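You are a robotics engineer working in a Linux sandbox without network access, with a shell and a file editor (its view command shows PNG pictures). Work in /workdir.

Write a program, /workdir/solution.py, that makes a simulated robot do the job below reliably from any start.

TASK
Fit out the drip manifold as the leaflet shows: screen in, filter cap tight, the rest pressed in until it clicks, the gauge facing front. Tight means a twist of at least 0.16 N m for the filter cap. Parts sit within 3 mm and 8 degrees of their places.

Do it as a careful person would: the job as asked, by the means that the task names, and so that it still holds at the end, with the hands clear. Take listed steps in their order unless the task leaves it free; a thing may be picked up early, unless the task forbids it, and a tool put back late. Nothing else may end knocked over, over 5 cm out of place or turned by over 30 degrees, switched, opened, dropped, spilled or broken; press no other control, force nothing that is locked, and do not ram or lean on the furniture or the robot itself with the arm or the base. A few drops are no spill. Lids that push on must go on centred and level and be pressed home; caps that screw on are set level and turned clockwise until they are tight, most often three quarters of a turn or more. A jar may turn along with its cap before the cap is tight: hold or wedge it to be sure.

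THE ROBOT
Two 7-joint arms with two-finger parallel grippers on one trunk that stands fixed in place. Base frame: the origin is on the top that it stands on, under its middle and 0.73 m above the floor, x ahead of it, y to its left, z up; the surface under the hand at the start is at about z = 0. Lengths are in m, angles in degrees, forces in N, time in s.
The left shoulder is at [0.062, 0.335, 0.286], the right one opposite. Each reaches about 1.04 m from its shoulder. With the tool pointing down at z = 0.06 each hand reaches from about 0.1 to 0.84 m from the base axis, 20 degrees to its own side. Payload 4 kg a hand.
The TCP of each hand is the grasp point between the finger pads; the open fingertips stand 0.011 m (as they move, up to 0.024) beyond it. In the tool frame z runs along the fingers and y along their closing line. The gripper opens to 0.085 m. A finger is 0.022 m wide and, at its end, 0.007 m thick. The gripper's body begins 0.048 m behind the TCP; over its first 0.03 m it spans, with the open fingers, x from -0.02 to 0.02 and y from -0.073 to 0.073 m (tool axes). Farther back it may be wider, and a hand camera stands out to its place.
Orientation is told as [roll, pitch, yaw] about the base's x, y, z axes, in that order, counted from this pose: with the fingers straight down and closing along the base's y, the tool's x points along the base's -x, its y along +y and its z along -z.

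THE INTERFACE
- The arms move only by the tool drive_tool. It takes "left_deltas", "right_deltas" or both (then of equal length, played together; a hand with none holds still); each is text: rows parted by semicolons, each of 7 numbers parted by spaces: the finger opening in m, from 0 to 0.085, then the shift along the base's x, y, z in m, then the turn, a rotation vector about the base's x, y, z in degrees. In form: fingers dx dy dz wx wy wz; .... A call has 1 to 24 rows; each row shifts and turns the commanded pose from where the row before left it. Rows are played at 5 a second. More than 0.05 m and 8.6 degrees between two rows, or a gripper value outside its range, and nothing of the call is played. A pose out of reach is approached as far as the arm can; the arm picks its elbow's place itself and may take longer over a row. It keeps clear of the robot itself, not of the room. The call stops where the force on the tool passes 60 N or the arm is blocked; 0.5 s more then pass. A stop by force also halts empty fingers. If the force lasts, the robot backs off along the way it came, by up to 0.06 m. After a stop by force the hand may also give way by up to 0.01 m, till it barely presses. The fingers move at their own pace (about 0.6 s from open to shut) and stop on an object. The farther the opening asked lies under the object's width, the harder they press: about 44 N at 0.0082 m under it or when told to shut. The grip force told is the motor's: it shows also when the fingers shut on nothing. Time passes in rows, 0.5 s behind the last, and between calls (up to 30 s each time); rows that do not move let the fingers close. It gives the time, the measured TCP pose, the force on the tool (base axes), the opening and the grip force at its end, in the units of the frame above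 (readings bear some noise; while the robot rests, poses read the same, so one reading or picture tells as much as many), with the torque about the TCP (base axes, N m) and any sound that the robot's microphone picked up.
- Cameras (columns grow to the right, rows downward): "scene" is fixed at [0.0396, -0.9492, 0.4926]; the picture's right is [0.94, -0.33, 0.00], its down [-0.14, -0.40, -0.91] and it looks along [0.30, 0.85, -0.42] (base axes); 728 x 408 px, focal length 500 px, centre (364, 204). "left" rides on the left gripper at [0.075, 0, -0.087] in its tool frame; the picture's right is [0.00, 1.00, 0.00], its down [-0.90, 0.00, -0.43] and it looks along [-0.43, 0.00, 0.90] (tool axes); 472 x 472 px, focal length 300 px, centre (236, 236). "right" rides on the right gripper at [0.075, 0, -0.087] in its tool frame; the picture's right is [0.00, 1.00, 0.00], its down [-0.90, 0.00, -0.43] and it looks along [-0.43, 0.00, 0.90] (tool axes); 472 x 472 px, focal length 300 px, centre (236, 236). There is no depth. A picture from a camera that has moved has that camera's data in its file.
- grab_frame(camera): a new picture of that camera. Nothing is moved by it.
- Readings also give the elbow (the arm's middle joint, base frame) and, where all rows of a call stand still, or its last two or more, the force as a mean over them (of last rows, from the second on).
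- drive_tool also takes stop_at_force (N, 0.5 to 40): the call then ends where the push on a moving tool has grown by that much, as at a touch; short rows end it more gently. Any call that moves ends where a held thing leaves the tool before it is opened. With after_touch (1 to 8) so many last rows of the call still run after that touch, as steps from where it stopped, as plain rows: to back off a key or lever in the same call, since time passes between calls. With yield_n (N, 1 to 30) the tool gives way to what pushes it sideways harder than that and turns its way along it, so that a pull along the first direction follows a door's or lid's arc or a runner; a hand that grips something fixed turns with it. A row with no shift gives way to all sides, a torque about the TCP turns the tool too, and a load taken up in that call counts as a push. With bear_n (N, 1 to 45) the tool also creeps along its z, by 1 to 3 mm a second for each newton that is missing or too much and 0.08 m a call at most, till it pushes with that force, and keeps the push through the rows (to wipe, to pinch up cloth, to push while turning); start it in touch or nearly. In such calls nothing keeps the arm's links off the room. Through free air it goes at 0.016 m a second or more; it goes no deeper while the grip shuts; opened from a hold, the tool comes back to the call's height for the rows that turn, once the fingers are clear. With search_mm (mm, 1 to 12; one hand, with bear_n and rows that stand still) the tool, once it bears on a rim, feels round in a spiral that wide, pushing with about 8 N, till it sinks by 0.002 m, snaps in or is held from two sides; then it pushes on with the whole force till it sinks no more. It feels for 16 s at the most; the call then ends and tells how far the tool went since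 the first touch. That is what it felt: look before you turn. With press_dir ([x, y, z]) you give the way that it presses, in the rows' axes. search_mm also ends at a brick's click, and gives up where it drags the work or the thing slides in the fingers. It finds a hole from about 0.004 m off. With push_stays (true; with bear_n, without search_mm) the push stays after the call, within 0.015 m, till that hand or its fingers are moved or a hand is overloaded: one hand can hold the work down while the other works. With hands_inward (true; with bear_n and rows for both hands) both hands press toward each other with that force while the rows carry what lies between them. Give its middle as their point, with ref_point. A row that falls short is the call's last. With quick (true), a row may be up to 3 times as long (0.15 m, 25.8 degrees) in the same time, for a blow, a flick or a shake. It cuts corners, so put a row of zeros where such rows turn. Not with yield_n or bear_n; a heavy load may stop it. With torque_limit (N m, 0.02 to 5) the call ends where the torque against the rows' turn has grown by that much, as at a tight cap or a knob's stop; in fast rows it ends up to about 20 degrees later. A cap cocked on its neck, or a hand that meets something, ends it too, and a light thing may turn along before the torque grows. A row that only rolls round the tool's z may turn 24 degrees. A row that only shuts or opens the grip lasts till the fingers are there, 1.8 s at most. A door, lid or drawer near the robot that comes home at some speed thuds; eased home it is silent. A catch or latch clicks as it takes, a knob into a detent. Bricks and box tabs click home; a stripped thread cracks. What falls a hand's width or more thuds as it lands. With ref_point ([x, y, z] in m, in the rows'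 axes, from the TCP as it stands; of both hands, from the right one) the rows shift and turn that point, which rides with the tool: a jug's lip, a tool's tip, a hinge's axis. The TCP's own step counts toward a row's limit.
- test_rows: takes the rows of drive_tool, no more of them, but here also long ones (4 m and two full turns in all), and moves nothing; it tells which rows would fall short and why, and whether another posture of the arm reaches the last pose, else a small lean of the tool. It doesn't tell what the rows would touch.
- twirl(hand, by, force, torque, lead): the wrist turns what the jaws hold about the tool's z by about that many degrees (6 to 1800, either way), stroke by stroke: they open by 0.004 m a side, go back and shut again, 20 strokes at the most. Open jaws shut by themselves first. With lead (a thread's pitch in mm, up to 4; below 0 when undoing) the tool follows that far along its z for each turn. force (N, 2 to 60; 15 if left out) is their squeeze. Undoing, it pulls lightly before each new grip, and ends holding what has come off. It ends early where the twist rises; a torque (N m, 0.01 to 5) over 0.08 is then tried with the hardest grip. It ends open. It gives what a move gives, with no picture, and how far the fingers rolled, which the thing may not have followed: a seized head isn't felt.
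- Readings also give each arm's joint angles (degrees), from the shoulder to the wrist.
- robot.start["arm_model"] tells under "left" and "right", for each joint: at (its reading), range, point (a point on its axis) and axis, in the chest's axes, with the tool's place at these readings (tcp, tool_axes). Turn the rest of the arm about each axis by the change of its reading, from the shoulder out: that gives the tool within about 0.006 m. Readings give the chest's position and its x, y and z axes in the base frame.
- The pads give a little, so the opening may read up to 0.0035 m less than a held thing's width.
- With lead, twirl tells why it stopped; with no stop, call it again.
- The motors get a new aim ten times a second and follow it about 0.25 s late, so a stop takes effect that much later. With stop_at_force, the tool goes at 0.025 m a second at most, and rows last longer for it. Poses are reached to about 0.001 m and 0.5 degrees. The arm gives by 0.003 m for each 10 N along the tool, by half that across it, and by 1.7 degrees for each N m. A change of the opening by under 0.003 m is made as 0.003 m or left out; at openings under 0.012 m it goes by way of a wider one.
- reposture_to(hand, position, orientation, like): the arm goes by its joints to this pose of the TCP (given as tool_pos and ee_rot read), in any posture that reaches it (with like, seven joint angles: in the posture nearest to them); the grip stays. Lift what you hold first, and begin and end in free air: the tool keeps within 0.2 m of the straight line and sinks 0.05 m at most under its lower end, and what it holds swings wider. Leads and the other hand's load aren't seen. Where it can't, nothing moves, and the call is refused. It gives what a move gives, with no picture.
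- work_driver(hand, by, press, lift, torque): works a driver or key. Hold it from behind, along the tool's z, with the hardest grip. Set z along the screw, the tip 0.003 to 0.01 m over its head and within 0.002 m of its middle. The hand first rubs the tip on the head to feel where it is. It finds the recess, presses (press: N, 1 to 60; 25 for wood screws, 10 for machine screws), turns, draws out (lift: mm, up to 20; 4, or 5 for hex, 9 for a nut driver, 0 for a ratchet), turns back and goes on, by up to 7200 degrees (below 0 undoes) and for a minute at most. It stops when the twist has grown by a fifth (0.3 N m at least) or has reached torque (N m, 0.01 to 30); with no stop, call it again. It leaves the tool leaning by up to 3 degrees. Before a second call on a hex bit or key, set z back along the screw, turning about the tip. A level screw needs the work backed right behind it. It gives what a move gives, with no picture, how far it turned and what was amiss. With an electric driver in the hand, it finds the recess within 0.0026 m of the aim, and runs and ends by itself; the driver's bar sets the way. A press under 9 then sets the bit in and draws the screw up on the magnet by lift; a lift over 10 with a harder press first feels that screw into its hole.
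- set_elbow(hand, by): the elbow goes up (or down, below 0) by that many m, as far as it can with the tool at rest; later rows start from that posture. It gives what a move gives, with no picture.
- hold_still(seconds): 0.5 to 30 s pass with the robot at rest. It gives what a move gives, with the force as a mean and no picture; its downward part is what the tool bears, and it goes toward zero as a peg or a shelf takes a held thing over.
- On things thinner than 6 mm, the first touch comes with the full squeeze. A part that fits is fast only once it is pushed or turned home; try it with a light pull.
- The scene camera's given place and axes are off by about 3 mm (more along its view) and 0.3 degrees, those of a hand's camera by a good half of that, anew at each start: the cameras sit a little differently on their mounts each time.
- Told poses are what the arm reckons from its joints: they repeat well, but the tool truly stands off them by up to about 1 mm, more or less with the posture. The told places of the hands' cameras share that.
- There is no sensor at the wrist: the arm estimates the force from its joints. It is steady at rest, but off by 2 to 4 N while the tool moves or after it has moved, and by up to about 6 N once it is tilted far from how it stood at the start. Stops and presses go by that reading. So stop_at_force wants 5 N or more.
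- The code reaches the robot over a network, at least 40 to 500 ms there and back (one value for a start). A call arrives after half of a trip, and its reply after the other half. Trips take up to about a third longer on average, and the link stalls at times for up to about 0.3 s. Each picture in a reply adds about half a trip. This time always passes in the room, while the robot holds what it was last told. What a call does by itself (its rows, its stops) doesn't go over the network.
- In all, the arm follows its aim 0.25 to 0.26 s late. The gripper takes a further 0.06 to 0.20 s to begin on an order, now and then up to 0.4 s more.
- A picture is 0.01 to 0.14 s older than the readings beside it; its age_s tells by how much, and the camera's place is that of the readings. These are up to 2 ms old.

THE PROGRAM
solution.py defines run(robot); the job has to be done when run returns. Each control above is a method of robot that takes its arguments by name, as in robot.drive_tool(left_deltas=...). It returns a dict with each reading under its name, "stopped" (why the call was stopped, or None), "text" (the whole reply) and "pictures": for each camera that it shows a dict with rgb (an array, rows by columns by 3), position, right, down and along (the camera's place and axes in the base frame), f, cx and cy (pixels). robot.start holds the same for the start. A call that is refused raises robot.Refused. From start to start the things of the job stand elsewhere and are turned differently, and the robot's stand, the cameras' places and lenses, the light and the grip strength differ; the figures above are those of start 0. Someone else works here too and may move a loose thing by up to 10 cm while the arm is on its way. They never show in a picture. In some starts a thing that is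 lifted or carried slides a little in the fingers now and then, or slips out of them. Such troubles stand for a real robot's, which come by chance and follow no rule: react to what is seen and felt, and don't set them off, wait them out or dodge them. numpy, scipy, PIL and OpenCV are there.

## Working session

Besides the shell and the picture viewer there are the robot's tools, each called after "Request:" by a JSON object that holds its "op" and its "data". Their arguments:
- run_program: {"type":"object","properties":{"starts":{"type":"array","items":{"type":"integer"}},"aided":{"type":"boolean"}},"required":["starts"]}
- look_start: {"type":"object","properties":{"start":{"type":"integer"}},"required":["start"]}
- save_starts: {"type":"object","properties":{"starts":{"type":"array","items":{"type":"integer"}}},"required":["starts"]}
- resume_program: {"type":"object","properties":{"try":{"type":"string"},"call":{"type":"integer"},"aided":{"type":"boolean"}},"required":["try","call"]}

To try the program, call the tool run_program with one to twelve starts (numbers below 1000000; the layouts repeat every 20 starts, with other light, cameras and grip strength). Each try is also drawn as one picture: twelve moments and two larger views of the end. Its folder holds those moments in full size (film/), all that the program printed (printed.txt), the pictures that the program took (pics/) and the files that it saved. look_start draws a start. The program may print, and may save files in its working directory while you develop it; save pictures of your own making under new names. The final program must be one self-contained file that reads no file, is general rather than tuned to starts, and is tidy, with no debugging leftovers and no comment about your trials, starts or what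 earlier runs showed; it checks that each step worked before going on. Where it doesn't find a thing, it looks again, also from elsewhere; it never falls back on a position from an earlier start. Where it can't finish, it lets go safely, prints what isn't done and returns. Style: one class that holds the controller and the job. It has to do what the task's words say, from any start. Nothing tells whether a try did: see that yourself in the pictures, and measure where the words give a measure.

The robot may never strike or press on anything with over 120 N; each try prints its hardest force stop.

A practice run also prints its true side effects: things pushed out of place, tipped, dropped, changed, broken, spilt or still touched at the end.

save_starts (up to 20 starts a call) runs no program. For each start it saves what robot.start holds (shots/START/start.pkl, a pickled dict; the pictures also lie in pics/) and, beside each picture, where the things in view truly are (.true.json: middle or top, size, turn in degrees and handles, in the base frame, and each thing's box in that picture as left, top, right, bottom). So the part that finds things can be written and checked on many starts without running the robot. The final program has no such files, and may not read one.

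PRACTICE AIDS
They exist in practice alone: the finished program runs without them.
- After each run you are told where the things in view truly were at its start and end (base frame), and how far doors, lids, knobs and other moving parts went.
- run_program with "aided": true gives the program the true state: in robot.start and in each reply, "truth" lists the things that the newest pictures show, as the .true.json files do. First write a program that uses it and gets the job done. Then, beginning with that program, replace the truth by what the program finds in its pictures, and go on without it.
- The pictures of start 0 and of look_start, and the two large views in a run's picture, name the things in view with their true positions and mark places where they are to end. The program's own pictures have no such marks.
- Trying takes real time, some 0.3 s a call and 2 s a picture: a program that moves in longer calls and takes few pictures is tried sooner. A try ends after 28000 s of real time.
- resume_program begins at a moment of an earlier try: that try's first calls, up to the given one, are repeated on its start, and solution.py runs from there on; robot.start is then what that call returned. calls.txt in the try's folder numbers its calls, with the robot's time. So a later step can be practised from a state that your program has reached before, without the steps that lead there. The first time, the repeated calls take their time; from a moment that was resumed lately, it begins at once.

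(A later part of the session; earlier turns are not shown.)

```bash
cd /workdir; cat dev/src/a_geometry.py dev/src/b_models.py
```

```text
"""Fits out the drip manifold as its leaflet shows.

Lengths are in mm and angles in degrees; metres appear only in the calls to the robot.
Things are found by fitting models made of convex solids to the hand cameras' pictures.
"""
from functools import lru_cache
from itertools import product
from types import SimpleNamespace as Bag

import cv2
import numpy as np
from scipy.spatial import ConvexHull
from scipy.spatial.transform import Rotation

X, Y, UP = np.eye(3)
DOWN = np.diag([-1., 1., -1.])


# ---------------------------------------------------------------- geometry

def unit(vector):
    return vector / np.linalg.norm(vector, axis=-1, keepdims=True)


def turn(vector):
    return Rotation.from_rotvec(vector, degrees=True).as_matrix()


def about(axis, angle):
    return turn(np.multiply.outer(angle, axis))


def turn_vector(matrix):
    return Rotation.from_matrix(matrix).as_rotvec(degrees=True)


def frame(rotation=np.eye(3), position=(0, 0, 0)):
    """One or many 4 x 4 poses."""
    pose = np.zeros(np.broadcast_shapes(np.shape(rotation)[:-2], np.shape(position)[:-1]) + (4, 4))
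    pose[..., :3, :3], pose[..., :3, 3], pose[..., 3, 3] = rotation, position, 1
    return pose


def shifted(pose, shift):
    return frame(pose[..., :3, :3], pose[..., :3, 3] + shift)


def carry(pose, points):
    return points @ np.swapaxes(pose[..., :3, :3], -1, -2) + pose[..., None, :3, 3]


def gap(a, b):
    """Distance and angle between two poses."""
    return np.linalg.norm(a[:3, 3] - b[:3, 3]), np.linalg.norm(turn_vector(a[:3, :3] @ b[:3, :3].T))


def solid(tone, points):
    points = np.array(points, float)
    return Bag(tone=tone, points=points, planes=np.unique(ConvexHull(points).equations.round(6), axis=0))


def block(tone, x, y, z):
    return solid(tone, list(product(x, y, z)))


def turned(tone, profile, at=(0, 0), axis='z', sides=24):
    """A solid of revolution from (height, radius) pairs."""
    ring = np.arange(sides) * 2 * np.pi / sides
    points = np.array([(at[0] + r * np.cos(a), at[1] + r * np.sin(a), h) for h, r in profile for a in ring])
    return solid(tone, points[:, {'x': [2, 0, 1], 'y': [0, 2, 1], 'z': [0, 1, 2]}[axis]])


def rod(tone, span, radius, at=(0, 0), axis='z', sides=24):
    return turned(tone, [(h, radius) for h in span], at, axis, sides)


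def bore(top, radius, at):
    return rod('hole', (top, top + .1), radius, at, sides=16)


def placed(solids, pose):
    inverse = np.linalg.inv(pose)
    clouds = [carry(pose, s.points) for s in solids]
    return [Bag(tone=s.tone, points=c, planes=s.planes @ inverse, top=round(c[:, 2].max())) for s, c in zip(solids, clouds)]


def skin(solids, step):
    """Points on the solids' faces, about a step apart."""
    points = []
    for s in solids:
        for a, b, c in s.points[ConvexHull(s.points).simplices]:
            n = int(max(np.linalg.norm([a - b, b - c, c - a], axis=1)) / step * 2) + 1
            points += [a + (b - a) * i / n + (c - a) * j / n for i in range(n + 1) for j in range(n + 1 - i)]
    points = np.vstack([s.points for s in solids] + [points])
    return points[np.unique((points / step).round(), axis=0, return_index=True)[1]]


# ---------------------------------------------------------------- the things of the job

COLOURS = dict(black=(50, 48, 48), grey=(82, 82, 82), plate=(164, 164, 164), white=(205, 202, 195),
               orange=(205, 110, 60), red=(200, 50, 42), blue=(60, 100, 190), green=(45, 140, 60),
               yellow=(205, 155, 35), mesh=(140, 140, 140), wood=(165, 133, 95), hole=(25, 25, 25),
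               mat=(126, 142, 141))

MAT_TOP, RACK_TOP, PORT_TOP = 9, 24, 67
RACK_HOLES = list(product((-100, -20), (-255.5, -302.5, -349.5, -396.5)))
BOARD = ([block('mat', (-170, 170), (-430, 430), (0, MAT_TOP)), block('wood', (0, 40), (230, 290), (MAT_TOP, RACK_TOP))]
         + [block('wood', (x - 14, x + 14), (-411, -241), (MAT_TOP, RACK_TOP)) for x in (-100, -20)]
         + [bore(RACK_TOP, 3.5, at) for at in RACK_HOLES])

# The bench round the board, in the board's frame: wall, window, cloth, and the leaflet's slope in steps.
BENCH = ([block('', (370, 600), (-900, 900), (0, 900)), block('', (-700, 600), (590, 1000), (0, 900)),
          block('', (-190, 55), (-600, -445), (0, 22)), block('', (-170, 40), (-600, -470), (0, 60))]
         + [block('', (178 + z * .57, 370), (-290, 290), (0, z + 15)) for z in range(0, 280, 15)])
TABLE = (-290, 175), (-590, 585)

# What the hands keep out of until the board has been seen, in the base frame.
UNEXPLORED = [block('', (100, 700), (-700, 700), (0, 110)), block('', (620, 900), (-900, 900), (0, 900)),
              block('', (-400, 900), (520, 1000), (0, 900))]

# The manifold's x runs from the inlet to the outlets, its y to its back; z counts from the table.
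PORTS = list(product((35, -35), (62, 100, 138, 176)))
MANIFOLD = ([block('plate', (-199.6, 199.2), (-64.3, 64.3), (17.8, 18.3)),
             rod('orange', (-200, -178), 7.8, (0, 44), 'x', 16),
             rod('grey', (-178, 38), 11.35, (0, 44), 'x', 16),
             rod('grey', (-46, 46), 12.9, (30, 44), 'y', 16),
             rod('grey', (-156, -124), 14.3, (0, 44), 'x', 16),
             rod('grey', (50, 64), 9, (-140, 0), sides=16),
             block('yellow', (-144.5, -135.5), (-2.45, 2.45), (64, 74)),
             rod('grey', (18.5, 67.6), 23.8, (-78, 0)), rod('grey', (67.6, 76.3), 21.2, (-78, 0)), bore(76.3, 16.4, (-78, 0)),
             rod('yellow', (53, 68), 9, (-12, 0), sides=16), bore(68, 5.6, (-12, 0))]
            + [rod('grey', span, radius, (y, 44), 'x', 16)
               for y in (35, -35) for span, radius in (((38, 186), 11.35), ((186, 198), 13.4))]
            + [rod('white', (54, PORT_TOP), 7.75, (x, y), sides=16) for y, x in PORTS]
            + [bore(PORT_TOP, 3.2, (x, y)) for y, x in PORTS])

UPRIGHT, LYING, LYING_OVER, INVERTED = about(X, [0., 90., -90., 180.])


def part(solids, key, rests, spins, holds, seat, racked=None):
    """A kind of part, with its z pointing up when it is fitted.

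    key: the solid by whose colour it is spotted; rests: (turn, height of the middle) as it may stand or lie;
    spins: how many turns about z leave it alike; holds: (closing axis, z of the grip point, how far the fingertips
    reach past it, use); seat: the height of its middle when fitted, and where it first meets the manifold;
    racked: the height of its middle where it may stand in a hole of the board.
    """
    return Bag(solids=solids, key=solids[key], rests=rests, spins=frame(about(UP, np.arange(spins) * 360. / spins)),
               round=spins > 2, holds=holds, seat=seat[0], entry=seat[1], racked=racked,
               points=np.vstack([s.points for s in solids]))


def skew_holds(z, depth):
    """Holds for getting a small lying part out of a tight spot."""
    return [(about(X, angle) @ Y, z, depth, 'shift' if angle == 90 else 'free') for angle in range(-75, 91, 15) if angle]


def dripper(colour):
    return part([turned('black', [(-17, 1.8), (-15, 2.8), (-7, 2.8)], sides=12), rod('black', (-7, -2), 9.4),
                 turned(colour, [(-2, 9.5), (7.5, 9.5), (9.5, 7.7)]), turned(colour, [(9.5, 2.5), (17, 1.9)], sides=12)],
                2, [(LYING, 9.5)], 24, [(Y, 3, 7.5, 'fit')] + skew_holds(0, 6.5), (74, 84), 30)


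KINDS = {
    'screen': part([rod('red', (-31, -23), 15), rod('mesh', (-23, 23), 14.5),
                    turned('red', [(23, 15.1), (29.5, 15.1), (31, 13.6)])],
                   2, [(UPRIGHT, 31), (LYING, 15)], 24, [(Y, 26, 7, 'fit'), (Y, 10, 11, 'shift')], (60, 107.3)),
    'cap': part([rod('black', (-16, 15), 26.1)],
                0, [(UPRIGHT, 16), (LYING, 26)], 24, [(Y, 2, 7, 'screw'), (Y, 0, 11, 'shift')], (83, 91)),
    'handle': part([block('red', (-8.4, 8.4), (-7.2, 7.2), (-9.8, 2)), block('red', (-8.4, 8.4), (-6.1, 6.1), (2, 8)),
                    block('red', (-25.8, 25.8), (-1.5, 1.5), (-6.6, 9.9))],
                   0, [(UPRIGHT, 10), (LYING, 7.5)], 2,
                   [(Y, -1, 6, 'fit'), (X, 6, 6, 'shift'), (UP, 0, 5.5, 'shift')], (74, 84)),
    'gauge': part([rod('black', (-8.8, 8.8), 20.9, (0, 10.9), 'y'), rod('white', (-8.9, -8.8), 18.7, (0, 10.9), 'y'),
                   rod('yellow', (-15, -9), 4.3, sides=12), rod('yellow', (-21, -15), 6.8, sides=12),
                   turned('yellow', [(-32, 2.7), (-30, 3.6), (-21, 3.6)], sides=12)],
                  0, [(LYING, 9), (LYING_OVER, 9)], 1,
                  [(Y, 14, 10, 'fit'), (X, 11, 7.3, 'fit'), (UP, 0, 6, 'shift')]
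                  + [(about(Y, angle) @ X, 11, 7, 'free') for angle in (-50, -25, 25, 50)], (88, 100), 45),
    'blue': dripper('blue'), 'green': dripper('green'), 'yellow': dripper('yellow'),
    'stopper': part([turned('black', [(-12.5, 1.8), (-10.5, 2.8), (-2.5, 2.8)], sides=12),
                     turned('black', [(-2.5, 8), (10.5, 8), (12.5, 6.7)])],
                    1, [(LYING, 8), (INVERTED, 12.5)], 24,
                    [(Y, 7.5, 6.3, 'fit'), (Y, 4, 6.3, 'shift')] + skew_holds(3, 5.8), (69.5, 79.5), 26),
}

# The leaflet's steps: each part and its place on the manifold. The gauge's dial looks along its -y, to the front.
STEPS = ([('screen', (-78, 0)), ('cap', (-78, 0)), ('handle', (-140, 0)), ('gauge', (-12, 0))]
         + [(name, (x, y)) for name, (y, x) in zip(('yellow', 'blue', 'green', 'stopper', 'blue', 'green', 'stopper', 'yellow'), PORTS)])
```

```bash
cd /workdir; cat dev/src/c_arm.py dev/src/e_plan.py dev/dbg.py
```

```text
# ---------------------------------------------------------------- the robot

UPPER_ARM, FOREARM, HAND = 420.9, 314.3, 309.5
SHOULDER = {'left': np.array([60, 330, 285.8]), 'right': np.array([60, -330, 285.8])}
SIDE = {'left': 1, 'right': -1}
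OPEN = 85
LENS, GAZE = np.array([75, 0, -87]), np.array([-.431, 0, .902])
TRUNK = [block('', (-100, 90), (-60, 60), (0, 900))] + [rod('', (0, 900), 50, at[:2]) for at in SHOULDER.values()]

# Azimuth toward the arm's own side, shoulder, elbow and the wrist's three joints: limits, and the easy range.
LIMITS = np.array([[-110, 8, 25, -135, -110, -152], [125, 100, 141, 135, 110, 152]])
EASY = np.array([[-80, 14, 50, -90, 12, -125], [100, 85, 130, 90, 98, 125]])


def postures(hand, poses):
    """The joint angles for tool poses with the elbow up, for both ways that the wrist may bend."""
    wrist = poses[..., :3, 3] - HAND * poses[..., :3, 2] - SHOULDER[hand]
    reach = np.linalg.norm(wrist, axis=-1)
    elbow = np.arccos(np.clip((reach ** 2 - UPPER_ARM ** 2 - FOREARM ** 2) / (2 * UPPER_ARM * FOREARM), -1, 1))
    shoulder = np.arccos(wrist[..., 2] / reach) - np.arctan2(FOREARM * np.sin(elbow), UPPER_ARM + FOREARM * np.cos(elbow))
    azimuth = np.arctan2(wrist[..., 1], wrist[..., 0])
    m = about(Y, -np.degrees(shoulder + elbow)) @ about(UP, -np.degrees(azimuth)) @ poses[..., :3, :3] @ about(UP, 180)
    return np.degrees([np.stack([azimuth * SIDE[hand], shoulder, elbow, np.arctan2(way * m[..., 1, 2], way * m[..., 0, 2]),
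                                 way * np.arccos(np.clip(m[..., 2, 2], -1, 1)),
                                 np.arctan2(way * m[..., 2, 1], -way * m[..., 2, 0])], -1) for way in (1, -1)])


def arm_at(hand, joints):
    """The elbow's place and the tool's pose for joint angles."""
    azimuth, shoulder, elbow, roll, bend, spin = joints.T
    upper = about(UP, azimuth * SIDE[hand]) @ about(Y, shoulder)
    fore = upper @ about(Y, elbow)
    tool = fore @ about(UP, roll) @ about(Y, bend) @ about(UP, spin + 180)
    joint = SHOULDER[hand] + UPPER_ARM * upper[..., 2]
    return joint, frame(tool, joint + FOREARM * fore[..., 2] + HAND * tool[..., 2])


def strain(joints):
    """0 for an easy posture, about 1 more for each joint at its limit, infinite beyond."""
    excess = np.maximum(((joints[..., None, :] - EASY) / (LIMITS - EASY)).max(-2), 0)
    singular = (abs(joints[..., 4]) < 12) & (abs(joints[..., 3]) > 25)
    return np.where((excess.max(-1) > 1) | singular, np.inf, excess.sum(-1) + .3 * (joints[..., 4] < 0))


def fingertip(opening):
    """How far the fingertips stand beyond the TCP."""
    return 24.3 - 57.15 + np.sqrt(57.15 ** 2 - (opening / 2 - 5.6) ** 2)


def gripper(opening):
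    """The gripper's solids in the tool frame: fingers, their links, and the body with the camera."""
    tip, inner = fingertip(opening), opening / 2

    def pair(half, outline):
        return [solid('black', [(x, side * y, z) for x in (-half, half) for y, z in outline]) for side in (-1, 1)]

    fingers = (pair(11, list(product((inner, inner + 7), (tip - 38, tip))))
               + pair(7, [(inner + 7, tip - 5), (inner + 13, tip - 8), (inner + 15, tip - 38), (inner + 7, tip - 38)]))
    links = (pair(13.5, [(inner + 4, tip - 34), (inner + 16, tip - 32), (inner + 33, tip - 42), (63 + opening / 7, -75), (38, -95)])
             + pair(19.5, [(inner + 2, tip - 44), (inner + 19, tip - 44), (24, -70), (6, -60)]))
    body = [block('black', (-20, 20), (-40, 40), (-98, -52)), rod('', (-230, -92), 38, sides=12),
            block('', (-56, -30), (-20, 20), (-120, -82)), block('', (62, 100), (-22, 22), (-116, -82)),
            block('', (36, 88), (-45, 45), (-165, -142)), rod('', (-360, -230), 50, sides=12)]
    return fingers, links, body




# ---------------------------------------------------------------- planning

MAP_CORNER, MAP_SIZE = np.array([-400, -1000]), (1300, 2000)

# For fingers, links and body: the least gap sideways, an ample one, and the least gap below.
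GAPS = (1, 5, .8), (4, 10, 3), (7, 22, 5)
PLAY = 5


def relief(solids):
    """Maps of the heights above which each portion of the gripper is clear of some solids, just and amply."""
    heights = np.zeros(MAP_SIZE, 'f4')
    for s in sorted(solids, key=lambda s: s.points[:, 2].max()):
        hull = cv2.convexHull(((s.points[:, :2] - MAP_CORNER)[:, ::-1] * 8).round().astype('i4'))
        cv2.fillConvexPoly(heights, hull, float(s.points[:, 2].max()), shift=3)

    def widened(by):
        return cv2.dilate(heights, cv2.getStructuringElement(cv2.MORPH_ELLIPSE if by < 8 else cv2.MORPH_RECT, (2 * by + 1,) * 2))

    return [(widened(least) + below, widened(ample) + below) for least, ample, below in GAPS]


def headroom(heights, points, poses):
    """How far some points that ride with each pose stay above a height map."""
    spots = carry(poses.astype('f4'), points.astype('f4'))
    cells = np.clip((spots[..., :2] - MAP_CORNER + .5).astype('i4'), 0, np.subtract(MAP_SIZE, 1))
    return (spots[..., 2] - heights[cells[..., 0], cells[..., 1]]).min(-1)


@lru_cache(maxsize=None)
def gripper_skin(width, play=0):
    """Points on the fingers, links and body of a gripper that shuts to a width from some more."""
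    (pads, _, _), (fingers, links, body) = gripper(width), gripper(min(width + play, OPEN))
    return skin(pads[:2] + fingers, 3), skin(links, 7), skin(body, 15)


def crowding(maps, clouds, poses):
    """0 for tool poses that are amply clear, more for tight ones, infinite for those that touch."""
    cost = np.zeros(len(poses))
    for (least, ample), cloud in zip(maps, clouds):
        for chunk in np.array_split(np.flatnonzero(cost < np.inf), len(poses) // 300 + 1):
            cost[chunk] += np.where(headroom(least, cloud, poses[chunk]) < 0, np.inf, .8 * (headroom(ample, cloud, poses[chunk]) < 0))
    return cost


@lru_cache(maxsize=None)
def grasps(name):
    """The tool's poses in a part's frame by which it may be held, with their widths, uses and costs.

    The hand leans so that a part picked up lying can be put down upright. The pads sit off centre where they lean,
    so that their lower corner stays above the ground.
    """
    kind, found = KINDS[name], []
    leans = [(angle, 5.5 * np.sin(np.radians(2 * angle))) for angle in (0, 15, 25, 32, 38, 45, 52)] + [(0, 6), (15, 6.5)]
    leans += [(-angle, -offset) for angle, offset in leans[1:]]
    for axis, z, reach, use in kind.holds:
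        along = kind.points @ axis
        point = z * UP + axis * ((along.max() + along.min()) / 2 - z * axis[2])
        across = [way for way in np.vstack([np.eye(3), -np.eye(3)]) if abs(way @ axis) < .01 and (way[0] >= 0 or not kind.round)]
        for down, (angle, offset), side in product(across, leans, (1, -1)):
            forward, sine = about(axis, angle) @ down, np.sin(np.radians(angle))
            depth = (reach - 11 * abs(sine) + offset * sine) / (forward @ down)
            if depth > 2.9:
                tcp = point + offset * np.cross(axis, forward) + (depth - fingertip(np.ptp(along))) * forward
                pose = frame(np.c_[np.cross(side * axis, forward), side * axis, forward], tcp)
                fits = use == 'fit' or use == 'screw' and angle == offset == 0
                skew = 1 + abs(axis[2] * np.hypot(*axis[:2])) * 4 if use == 'free' else 0
                found.append((pose, round(np.ptp(along)), fits, use == 'free', skew + abs(offset) / 20 + .3 * (use == 'shift')))
    return Bag(**dict(zip(('poses', 'widths', 'fits', 'skew', 'costs'), map(np.array, zip(*found)))))


def alike(kind, pose):
    """The poses that can't be told from this one and may serve for a grasp."""
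    return pose[None] if kind.round and abs(pose[2, 2]) < .9 else pose @ kind.spins


def seat_pose(name, place):
    return frame(position=(*place, KINDS[name].seat))


def with_ends(path):
    """Raises a height profile so that it climbs once and comes down once."""
    path = cv2.dilate(path[None], np.ones((1, 9), 'u1'))[0]
    return np.minimum(np.maximum.accumulate(path), np.maximum.accumulate(path[::-1])[::-1])


def line(start, end, count=40):
    share = np.linspace(0, 1, count)[:, None]
    return frame(turn(share * turn_vector(end[:3, :3] @ start[:3, :3].T)) @ start[:3, :3],
                 start[:3, 3] + share * (end[:3, 3] - start[:3, 3]))


def rows_along(path, step):
    """The shifts and turns that follow a path of poses in rows of at most a step's length."""
    def steps(poses):
        return np.diff(poses[:, :3, 3], axis=0), turn_vector(poses[1:, :3, :3] @ np.swapaxes(poses[:-1, :3, :3], 1, 2))

    shifts, turns = steps(path)
    progress = np.r_[0, np.cumsum(np.maximum(np.linalg.norm(shifts, axis=1) / step, np.linalg.norm(turns, axis=1) / 8) + 1e-9)]
    at = np.interp(np.linspace(0, progress[-1], int(progress[-1]) + 2), progress, np.arange(len(path)))
    index = at.astype(int).clip(0, len(path) - 2)
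    share = (at - index)[:, None]
    shifts, turns = steps(frame(turn(turns[index] * share) @ path[index, :3, :3], path[index, :3, 3] + shifts[index] * share))
    return np.c_[shifts / 1000, turns]


# ======== DEBUG ========
import pickle, time, traceback
np.set_printoptions(precision=1, suppress=True, linewidth=200)
NM = {'screen': 'filter screen', 'cap': 'filter cap', 'handle': 'valve handle', 'gauge': 'pressure gauge', 'stopper': 'black stopper'}
class Dbg(ManifoldFitter):
    n = 0; calls = 0; last = ''
    def log(s, *a):
        with open('log.txt', 'a') as f: print('%4d %5.0f' % (s.calls, s.state['t']), *a, file=f)
    def call(s, control, **a):
        s.calls += 1
        r = super().call(control, **a); h = s.hand
        ex = [l[:150] for l in r['text'].split('\n') if l and not l.startswith(('left_', 'right_', 'chest', 't:', 'left joints', 'right joints', 'taken'))]
        o = {k: v for k, v in a.items() if not k.endswith('deltas') and k not in ('hand', 'press_dir')}
        if control != 'grab_frame' and (ex or o):
            s.log('     ', control[:5], h[0], o, 'p', s.tool()[:3, 3], 'F', r[h + '_wrist_force'], 'w %.1f g %.0f' % (s.width(), r[h + '_grip_force']), ex)
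        return r
    def true(s, name, near):
        l = [t for t in s.state.get('truth', []) if t['name'] == NM.get(name, name + ' dripper')]
        if not l: return ''
        t = min(l, key=lambda t: np.linalg.norm(np.array(t['centre']) * 1000 - near))
        return 'TRUE-est %s tilt %s' % (np.array(t['centre']) * 1000 - near, t['tilt'])
    def picture(s):
        v = super().picture(); s.n += 1
        d = dict(vars(v)); d.pop('tones'); d['image'] = v.image.astype('f2'); d['free'] = v.free.astype('u1')
        pickle.dump(dict(view=d, tool=s.tool(), truth=s.state.get('truth'), world=s.world()), open('v%03d.pkl' % s.n, 'wb'))
        cv2.imwrite('v%03d.png' % s.n, v.image[:, :, ::-1].clip(0, 255).astype('u1'))
        return v
    def world(s):
        return dict(opening=s.opening, gains=s.gains, lens=s.lens, board=s.board, manifold=s.manifold, hand=s.hand, held=s.held, fitted=s.fitted,
                    failed=s.failed, loose=[Bag(name=t.name, pose=t.pose) for t in s.loose])
    def travel(s, target):
        try: super().travel(target)
        except RuntimeError as e:
            s.log('  travel failed', e, 'to', target[:3, 3], 'gap', np.array(gap(s.tool(), target)), 'q', np.round(s.state[s.hand + '_joint angles']), 'want', postures(s.hand, target).round().tolist()); raise
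    def explore(s):
        super().explore(); s.log('board', s.board[:2, 3], 'man', s.manifold[:3, 3], Rotation.from_matrix(s.manifold[:3, :3]).as_euler('xyz', degrees=True), s.lens)
    def note(s, views, middle=None):
        f = super().note(views, middle)
        s.log('  v%d note' % s.n, *['%s%s' % (t.name[:3], t.pose[:3, 3].round().astype(int)) for t in f]); return f
    def plan(s, thing, place, quick=False):
        t0 = time.process_time(); p = super().plan(thing, place, quick)
        lean = lambda p: round(np.degrees(np.arccos(min(1, -p[2, 2]))))
        if not quick: s.log('  plan', thing.name, thing.pose[:3, 3], 'axis', (thing.pose[:3, 2] * 10).round(), 't%.2f e%.2f' % (thing.tone, thing.edge), s.true(thing.name, thing.pose[:3, 3]), '|', p.hand, 'cost %.1f' % p.cost, 'w', p.width, 'skew' * bool(p.skew), 'lean', lean(p.pick), lean(p.target), 'seats' if p.seats else p.target[:3, 3], '%.1fs' % (time.process_time() - t0))
        return p
    def pick(s, thing, views, plan):
        super().pick(thing, views, plan); s.log('  v%d picked w %.1f g %.0f' % (s.n, s.width(), s.state[s.hand + '_grip_force']), 'moved', s.held.origin[:3, 3] - plan.pick[:3, 3], 'q', np.round(s.state[s.hand + '_joint angles']))
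    def line_up(s, name, target):
        g = s.held.grasp; t = super().line_up(name, target); d = g @ np.linalg.inv(s.held.grasp); P = s.tool() @ np.linalg.inv(s.held.grasp)
        s.log('  v%d line' % s.n, 'inhand', g[:3, :3].T @ d[:3, 3], g[:3, :3].T @ turn_vector(d[:3, :3]), s.true(name, P[:3, 3]), 'target', t[:3, 3], 'corr', t[:3, 3] - target[:3, 3], 'q', np.round(s.state[s.hand + '_joint angles'])); return t
    def stands_on_seat(s, name, place, view):
        r = super().stands_on_seat(name, place, view); s.log('  v%d stands' % s.n, r[0], s.true(name, (s.manifold @ seat_pose(name, place))[:3, 3])); return r
    def recover(s):
        s.log('  SETBACK', traceback.format_exc().strip().split('\n')[-1]); super().recover()
    def do_step(s, name, place):
        s.log('STEP', name, place); pickle.dump(s.world(), open('w%d.pkl' % s.calls, 'wb'))
        super().do_step(name, place)
def run(robot):
    d = Dbg(robot)
    if RESUME:
        vars(d).update(pickle.loads(bytes.fromhex(RESUME)))
        for name, place in STEPS[:STOP]:
            if (name, place) not in d.fitted: d.do_step(name, place)
    else:
        if STOP: Dbg.do_step = (lambda f: lambda s, n, p: f(s, n, p) if STEPS.index((n, p)) < STOP else None)(Dbg.do_step)
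        d.run()
    d.log('END')
RESUME = ''
STOP = None
```

```bash
cd /workdir; cat dev/src/d_vision.py
```

```text
# ---------------------------------------------------------------- seeing

def tints(image):
    """Redness and blueness against green, whatever the brightness."""
    logs = np.log(image + 12.)
    return logs[..., 0] - logs[..., 1], logs[..., 2] - logs[..., 1]


def white_balance(rgb):
    """The gains that give the mat, the largest teal thing in view, its standard colour."""
    pixels = rgb.reshape(-1, 3).astype('f4')
    r, b = tints(pixels)
    mat = (r < -.03) & (abs(b) < .13) & (pixels[:, 1] > 70)
    if mat.mean() < .1:
        return None
    for _ in range(3):
        mat = (np.hypot(r - np.median(r[mat]), b - np.median(b[mat])) < .04) & (pixels[:, 1] > 70)
    return (COLOURS['mat'] / np.median(pixels[mat], axis=0)).astype('f4')


def tone_maps(image):
    """For each tone, how much each pixel looks like it, from -1 to 1."""
    soft = cv2.GaussianBlur(image, (0, 0), .7)
    (r, b), bright = tints(soft), soft.mean(2)
    chroma, gloom = np.hypot(r, b), np.maximum(50 - bright, 0) * .006
    tests = dict(red=[(r + b / 2 - .5) / .12], blue=[(b - .35) / .07], green=[(-r - b - .7) / .25],
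                 yellow=[(-b - .68) / .15, (.3 - abs(r - .25)) / .1],
                 black=[(r + b + .035 + gloom) / .02, (.1 + gloom - chroma) / .03, (100 - bright) / 12],
                 white=[(bright - 105) / 20, (.16 - chroma) / .03, (r + .03) / .02],
                 mat=[(-r - .06) / .03, (.1 - abs(b)) / .03], metal=[(.055 - chroma) / .02])
    return {tone: np.clip(np.min(test, axis=0), -1, 1).astype('f4') for tone, test in tests.items()}


def project(view, points):
    local = (points - view.eye) @ view.axes.T
    return local[..., :2] / np.maximum(local[..., 2:], 1) * view.focal + view.centre


def rays(view, pixels):
    return np.c_[(pixels - view.centre) / view.focal, np.ones(len(pixels))] @ view.axes


def sample(image, pixels):
    pixels = pixels.astype('f4')
    return cv2.remap(image, pixels[..., 0], pixels[..., 1], cv2.INTER_LINEAR)


def in_sight(view, pixels):
    return sample(view.free, pixels[None])[0] > .5


def paint(solids, pose, view, corner=(0, 0), shape=None):
    """A picture of the solids' numbers, counted from 1."""
    canvas = np.zeros(shape or view.image.shape[:2], np.uint8)
    clouds = [carry(pose, s.points) for s in solids]
    for i in np.argsort([-np.linalg.norm(c.mean(0) - view.eye) for c in clouds]):
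        if ((clouds[i] - view.eye) @ view.axes[2]).max() > 10:
            hull = cv2.convexHull(((project(view, clouds[i]) - corner) * 8).round().astype('i4'))
            cv2.fillConvexPoly(canvas, hull, int(i) + 1, shift=3)
    return canvas


def grown(mask, pixels):
    return cv2.dilate(mask.astype('u1'), np.ones((2 * pixels + 1,) * 2, 'u1')) > 0


def nearest_solid(solids, eye, directions):
    """Which solid each ray meets first; len(solids) for none."""
    depth = np.full((len(solids) + 1, len(directions)), np.inf)
    depth[-1] = 1e6
    directions = unit(directions)
    for i, s in enumerate(solids):
        middle = s.points.mean(0) - eye
        radius = np.linalg.norm(s.points - eye - middle, axis=1).max()
        near = np.flatnonzero(middle @ middle - (directions @ middle) ** 2 < radius ** 2)
        slope = directions[near] @ s.planes[:, :3].T + 1e-12
        t = -(s.planes[:, :3] @ eye + s.planes[:, 3]) / slope
        entry, leave = np.where(slope < 0, t, -np.inf).max(1), np.where(slope > 0, t, np.inf).min(1)
        depth[i, near] = np.where((entry < leave) & (entry > 0), entry, np.inf)
    return depth.argmin(0)


def outline(solids, view, step, hidden_by=()):
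    """Visible points where a solid's silhouette borders on another tone: points, picture normals, tones."""
    found = [np.zeros((0, 6))]
    for i, s in enumerate(solids):
        if ((s.points - view.eye) @ view.axes[2]).min() > 15:
            pixels = project(view, s.points)
            a = cv2.convexHull(pixels.astype('f4'), returnPoints=False)[:, 0]
            b = np.roll(a, -1)
            side = pixels[b] - pixels[a]
            length = np.linalg.norm(side, axis=1) + 1e-9
            ends = np.r_[0, np.cumsum(length)]
            along = np.arange(step / 2, ends[-1], step)
            j = np.searchsorted(ends, along) - 1
            share = ((along - ends[j]) / length[j])[:, None]
            found.append(np.c_[s.points[a[j]] * (1 - share) + s.points[b[j]] * share,
                               side[j, 1] / length[j], -side[j, 0] / length[j], np.full(len(j), i)])
    found = np.vstack(found)
    if len(found):
        found = found[in_sight(view, project(view, found[:, :3]))]
    points, normals, own = found[:, :3], found[:, 3:5], found[:, 5].astype(int)
    pixels = project(view, points)
    inside = nearest_solid([*solids, *hidden_by], view.eye, rays(view, pixels - .1 * normals)).clip(0, len(solids))
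    outside = nearest_solid(solids, view.eye, rays(view, pixels + normals))
    tones = np.array([s.tone for s in solids] + [''])
    keep = (inside == own) & (tones[inside] != tones[outside])
    return points[keep], normals[keep], tones[inside[keep]], tones[outside[keep]]


def find_edges(view, pixels, normals, inside, outside, reach):
    """The offset along each normal to the edge between the two tones, and how clear that edge is."""
    offsets = np.arange(-reach - 1.5, reach + 1.6, .5)
    spots = (pixels[:, None] + offsets[:, None] * normals[:, None]).astype('f4')
    profile = cv2.remap(view.image, spots[..., 0], spots[..., 1], cv2.INTER_CUBIC, borderMode=cv2.BORDER_REPLICATE)
    beyond = np.array([COLOURS.get(tone, seen) for tone, seen in zip(outside, profile[:, -3:].mean(1))])
    level = (profile * unit(np.array([COLOURS[tone] for tone in inside]) - beyond + 1e-6)[:, None]).sum(2)
    drop = level[:, :-2] - level[:, 2:]
    j = drop[:, 1:-1].argmax(1) + 1
    before, peak, after = (drop[np.arange(len(j)), j + k] for k in (-1, 0, 1))
    weight = np.where((peak >= before) & (peak >= after) & (peak > 5), np.minimum(peak / 25, 1), 0)
    return offsets[j + 1] + .25 * np.clip((before - after) / np.minimum(before - 2 * peak + after, -1e-6), -1, 1), weight


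def adjusted(view, lens):
    """The view with its camera shifted and turned in the camera's own axes."""
    return Bag(**{**vars(view), 'eye': view.eye + lens[:3] @ view.axes, 'axes': turn(lens[3:]).T @ view.axes})


def fit(solids, pose, views, spread, reaches, axes=np.eye(3), wobble=.4, lens_spread=1e-3, step=2., hidden_by=()):
    """Fits a thing's outline to the edges in some views.

    spread tells how far the pose may be off (three shifts and three turns, in the given axes), wobble how far each
    view's place, and lens_spread each hand's camera. Gives the pose, the share of each view's outline that lies on
    an edge, and each hand's camera correction.
    """
    hands = list(SIDE)
    sigma = np.r_[spread, np.tile(lens_spread * np.array([1.5, 1.5, 1.5, .2, .2, .2]), 2), np.full(3 * len(views), wobble + 1e-3)]
    state, start = np.zeros(len(sigma)), pose
    for reach in reaches:
        model, rows, errors, weights, support = placed(solids, pose), [np.zeros((0, len(sigma)))], [], [], []
        for i, view in enumerate(views):
            lens, own = 6 + 6 * hands.index(view.hand), 18 + 3 * i
            view = adjusted(view, state[lens:lens + 6])
            view.eye = view.eye + state[own:own + 3]
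            points, normals, inside, outside = outline(model, view, step, hidden_by)
            if len(points) < 8:
                support.append(np.nan)
                continue
            error, weight = find_edges(view, project(view, points), normals, inside, outside, reach)
            local = (points - view.eye) @ view.axes.T
            slope = np.c_[normals, -(normals * local[:, :2]).sum(1) / local[:, 2]] * view.focal / local[:, 2:]
            world = slope @ view.axes
            row = np.zeros((len(points), len(sigma)))
            row[:, :6] = np.c_[world @ axes, np.radians(np.cross(points - pose[:3, 3], world)) @ axes]
            row[:, lens:lens + 6] = -np.c_[slope, np.radians(np.cross(local, slope))]
            row[:, own:own + 3] = -world
            rows.append(row), errors.extend(error), weights.extend(weight)
            support.append(np.mean((weight > 0) & (abs(error) < 1)))
        rows, errors, change = np.vstack(rows), np.array(errors), np.zeros(len(sigma))
        for _ in range(4):
            weight = np.square(weights) / (1 + ((errors - rows @ change) / (reach / 3)) ** 2)
            change = np.linalg.solve(rows.T @ (rows * weight[:, None]) + np.diag(sigma ** -2.),
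                                     rows.T @ (errors * weight) - state / sigma ** 2)
        state += change
        pose = frame(turn(axes @ state[3:6]) @ start[:3, :3], start[:3, 3] + axes @ state[:3])
    return pose, np.array(support), dict(zip(hands, state[6:18].reshape(2, 6)))


def top_view(views, tone, height, cell=4):
    """A tone as seen from above at some height, each spot taken from the view that looks down on it most steeply."""
    x, y = np.meshgrid(np.arange(-100, 800, cell), np.arange(-800, 800, cell))
    spots = np.stack([x, y, np.full(x.shape, height)], -1)
    merged, best = np.zeros(x.shape, 'f4'), np.zeros(x.shape)
    for view in views:
        pixels = project(view, spots)
        steep = unit(view.eye - spots)[..., 2] * (sample(view.free, pixels) > .5)
        merged, best = np.where(steep > best, sample(view.tones[tone], pixels), merged), np.maximum(steep, best)
    return merged, spots


def find_plate(views, tone, half, height, yaws, farthest=np.inf, cell=4):
    """How well a rectangle of some tone matches, and where; what lies beyond the farthest x doesn't count."""
    merged, spots = top_view(views, tone, height, cell)
    merged[spots[..., 0] > farthest] = 0
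    size = [max(abs(about(UP, yaws)[:, k, :2]) @ half) // cell + 6 for k in (0, 1)]
    grid = np.stack(np.meshgrid(*(np.arange(-n, n + 1) * cell for n in size)), -1)
    best = (-np.inf, None)
    for yaw in yaws:
        outside = (abs(grid @ about(UP, yaw)[:2, :2]) - half).max(-1)
        pattern = ((outside < 0) * 1. - ((outside > 4) & (outside < 20))).astype('f4')
        score = cv2.filter2D(merged, -1, pattern, borderType=cv2.BORDER_CONSTANT) / abs(pattern).sum()
        if score.max() > best[0]:
            best = score.max(), frame(about(UP, yaw), spots.reshape(-1, 3)[score.argmax()] * (1, 1, 0))
    return best


def on_level(view, pixel, height):
    ray = rays(view, np.reshape(pixel, (1, 2)))[0]
    return view.eye + ray * (height - view.eye[2]) / min(ray[2], -.05)


def grounds(supports, point, slack=5):
    """The heights of the flat things that may be under a point."""
    beyond = {s.top: np.inf for s in supports}
    for s in supports:
        beyond[s.top] = min(beyond[s.top], (s.planes[abs(s.planes[:, 2]) < .5] @ np.r_[point, 1]).max())
    lowest = max([top for top in beyond if beyond[top] < -slack], default=0)
    return [lowest] + [top for top in beyond if top > lowest and beyond[top] < slack]


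def likeness(solids, pose, view):
    """How well the pixels well inside a thing show its tones, from -1 to 1, and the pixels that it covers."""
    canvas, votes = paint(solids, pose, view) * (view.free > 0), []
    for tone in {s.tone for s in solids} & set(view.tones):
        mine = np.array([0] + [s.tone == tone for s in solids], 'u1')[canvas]
        votes.extend(view.tones[tone][cv2.erode(mine, np.ones((3, 3), 'u1')) > 0])
    return (np.mean(votes) if len(votes) > 25 else np.nan), canvas > 0


def blobs(view, kind, taken):
    """Middles of the patches that have the colour and about the size of the kind's key solid."""
    patch = (cv2.GaussianBlur(view.tones[kind.key.tone], (0, 0), 1) > 0) & (view.free > 0) & ~taken
    depth = cv2.distanceTransform(patch.astype('u1'), cv2.DIST_L2, 5)
    half = np.ptp(kind.key.points, axis=0) / 2
    rows, columns = np.nonzero((depth >= cv2.dilate(depth, np.ones((5, 5), 'u1'))) & (depth > 2))
    found = []
    for i in np.argsort(-depth[rows, columns]):
        pixel = np.array([columns[i], rows[i]], float)
        scale = view.focal / ((on_level(view, pixel, 20) - view.eye) @ view.axes[2])
        if all(np.linalg.norm(pixel - other) > 1.2 * half.max() * scale for other in found):
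            if .55 * half.min() < depth[rows[i], columns[i]] / scale < 1.6 * half.max():
                found.append(pixel)
    return found


def ways_to_rest(kind, place, supports):
    """The (turn, height of the middle) with which a part may rest; place gives its spot for a turn and a height."""
    if kind.racked and grounds(supports, place(UPRIGHT, kind.racked)) == [RACK_TOP]:
        ways = [(UPRIGHT, kind.racked)]
    else:
        ways = []
    return ways + [(rest, z + height) for rest, height in kind.rests for z in {0} | {s.top for s in supports}
                   if z in grounds(supports, place(rest, z + height)) and not (ways and rest[2, 2] < -.9)]


def guesses(view, kind, pixel, supports):
    """The poses in which a resting part would best cover the patch at a pixel."""
    key, found = kind.key.points.mean(0), []
    for rest, height in ways_to_rest(kind, lambda rest, z: on_level(view, pixel, z + (rest @ key)[2]), supports):
        middle = on_level(view, pixel, height + (rest @ key)[2])
        scale = view.focal / ((middle - view.eye) @ view.axes[2])
        half, play = int(np.linalg.norm(kind.points - key, axis=1).max() * scale * 1.15) + 2, int(8 * scale)
        side = 2 * (half + play) + 1
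        crops = {s.tone: cv2.getRectSubPix(view.tones[s.tone], (side, side), tuple(pixel))
                 for s in kind.solids if s.tone in view.tones}
        ring = []
        for yaw in [0.] if kind.round and abs(rest[2, 2]) > .9 else np.arange(0, 360, 15.):
            rotation = about(UP, yaw) @ rest
            canvas = paint(kind.solids, frame(rotation, middle - rotation @ key), view, pixel - half, (2 * half + 1,) * 2)
            score = sum(cv2.matchTemplate(crop, np.array([0] + [s.tone == tone for s in kind.solids], 'f4')[canvas], cv2.TM_CCORR)
                        for tone, crop in crops.items())
            _, top, _, at = cv2.minMaxLoc(score)
            ring.append((top * (top > .15 * np.count_nonzero(canvas)),
                         frame(rotation, on_level(view, pixel + at - play, middle[2]) - rotation @ key)))
        found += [ring[i] for i in range(len(ring)) if ring[i][0] >= max(1, ring[i - 1][0], ring[(i + 1) % len(ring)][0])]
    found.sort(key=lambda guess: -guess[0])
    return [pose for score, pose in found[:5] if score > .7 * found[0][0]]


def levelled(kind, pose):
    """The same pose of a round part, spun so that its y axis is level."""
    axis = pose[:3, 2]
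    if not kind.round or abs(axis[2]) > .999:
        return pose
    side = unit(np.cross(UP, axis))
    return frame(np.c_[np.cross(side, axis), side, axis], pose[:3, 3])


def settle(kind, pose, views, supports):
    """Fits a loose part freely, then on its support if it is that near to resting flat."""
    pose, support, _ = fit(kind.solids, pose, views, (4, 4, 1.5, 10, 10, 12), (5, 3, 2, 2), step=1.5, hidden_by=supports)
    for rest, height in ways_to_rest(kind, lambda rest, z: pose[:3, 3], supports):
        up = pose[:3, :3] @ rest[2]
        if kind.round and abs(rest[2, 2]) < .1:
            up = unit(UP - pose[:3, 2] * pose[2, 2] + 1e-9)
        if up[2] > np.cos(np.radians(6)) and abs(pose[2, 3] - height) < 3:
            flat = frame(turn(np.degrees(np.cross(up, UP))) @ pose[:3, :3], np.r_[pose[:2, 3], height])
            pose, support, _ = fit(kind.solids, flat, views, (3, 3, .2, .3, .3, 8), (3, 2), step=1.5, hidden_by=supports)
            break
    return levelled(kind, pose), support


def find_parts(views, names, known, supports, within):
    """The loose parts in some views. known: solids that are none; within: tells whether a place counts."""
    taken = [grown(paint(known, frame(), view), 2) for view in views]
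    found = []
    for name in names:
        kind, tried = KINDS[name], []
        for view, mask in zip(views, taken):
            spots = [pixel for pixel in blobs(view, kind, mask) if within(on_level(view, pixel, 20))]
            for guess in [guess for pixel in spots for guess in guesses(view, kind, pixel, supports)]:
                if any(np.less(gap(guess, other), (3, 10)).all() for other in tried):
                    continue
                tried.append(guess)
                pose, edges = settle(kind, guess, views, supports)
                tones, covers = zip(*(likeness(kind.solids, pose, other) for other in views))
                areas = np.array([cover.sum() for cover in covers]) * np.isfinite(tones) * np.isfinite(edges)
                if areas.any():
                    tone, edge = (np.nansum(areas * np.array(x)) / areas.sum() for x in (tones, edges))
                    if tone > .2 and edge > .5 and tone + edge > 1.1:
                        found.append(Bag(name=name, pose=pose, tone=tone, edge=edge, covers=covers,
                                         weight=(1 + tone) * edge * np.sqrt(areas.sum()), seen=np.count_nonzero(areas)))
    parts = []
    for thing in sorted(found, key=lambda thing: -thing.weight):
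        shared = sum((cover & mask).sum() for cover, mask in zip(thing.covers, taken))
        if shared < .5 * sum(cover.sum() for cover in thing.covers):
            taken = [mask | cover for cover, mask in zip(thing.covers, taken)]
            parts.append(thing)
    return parts
```

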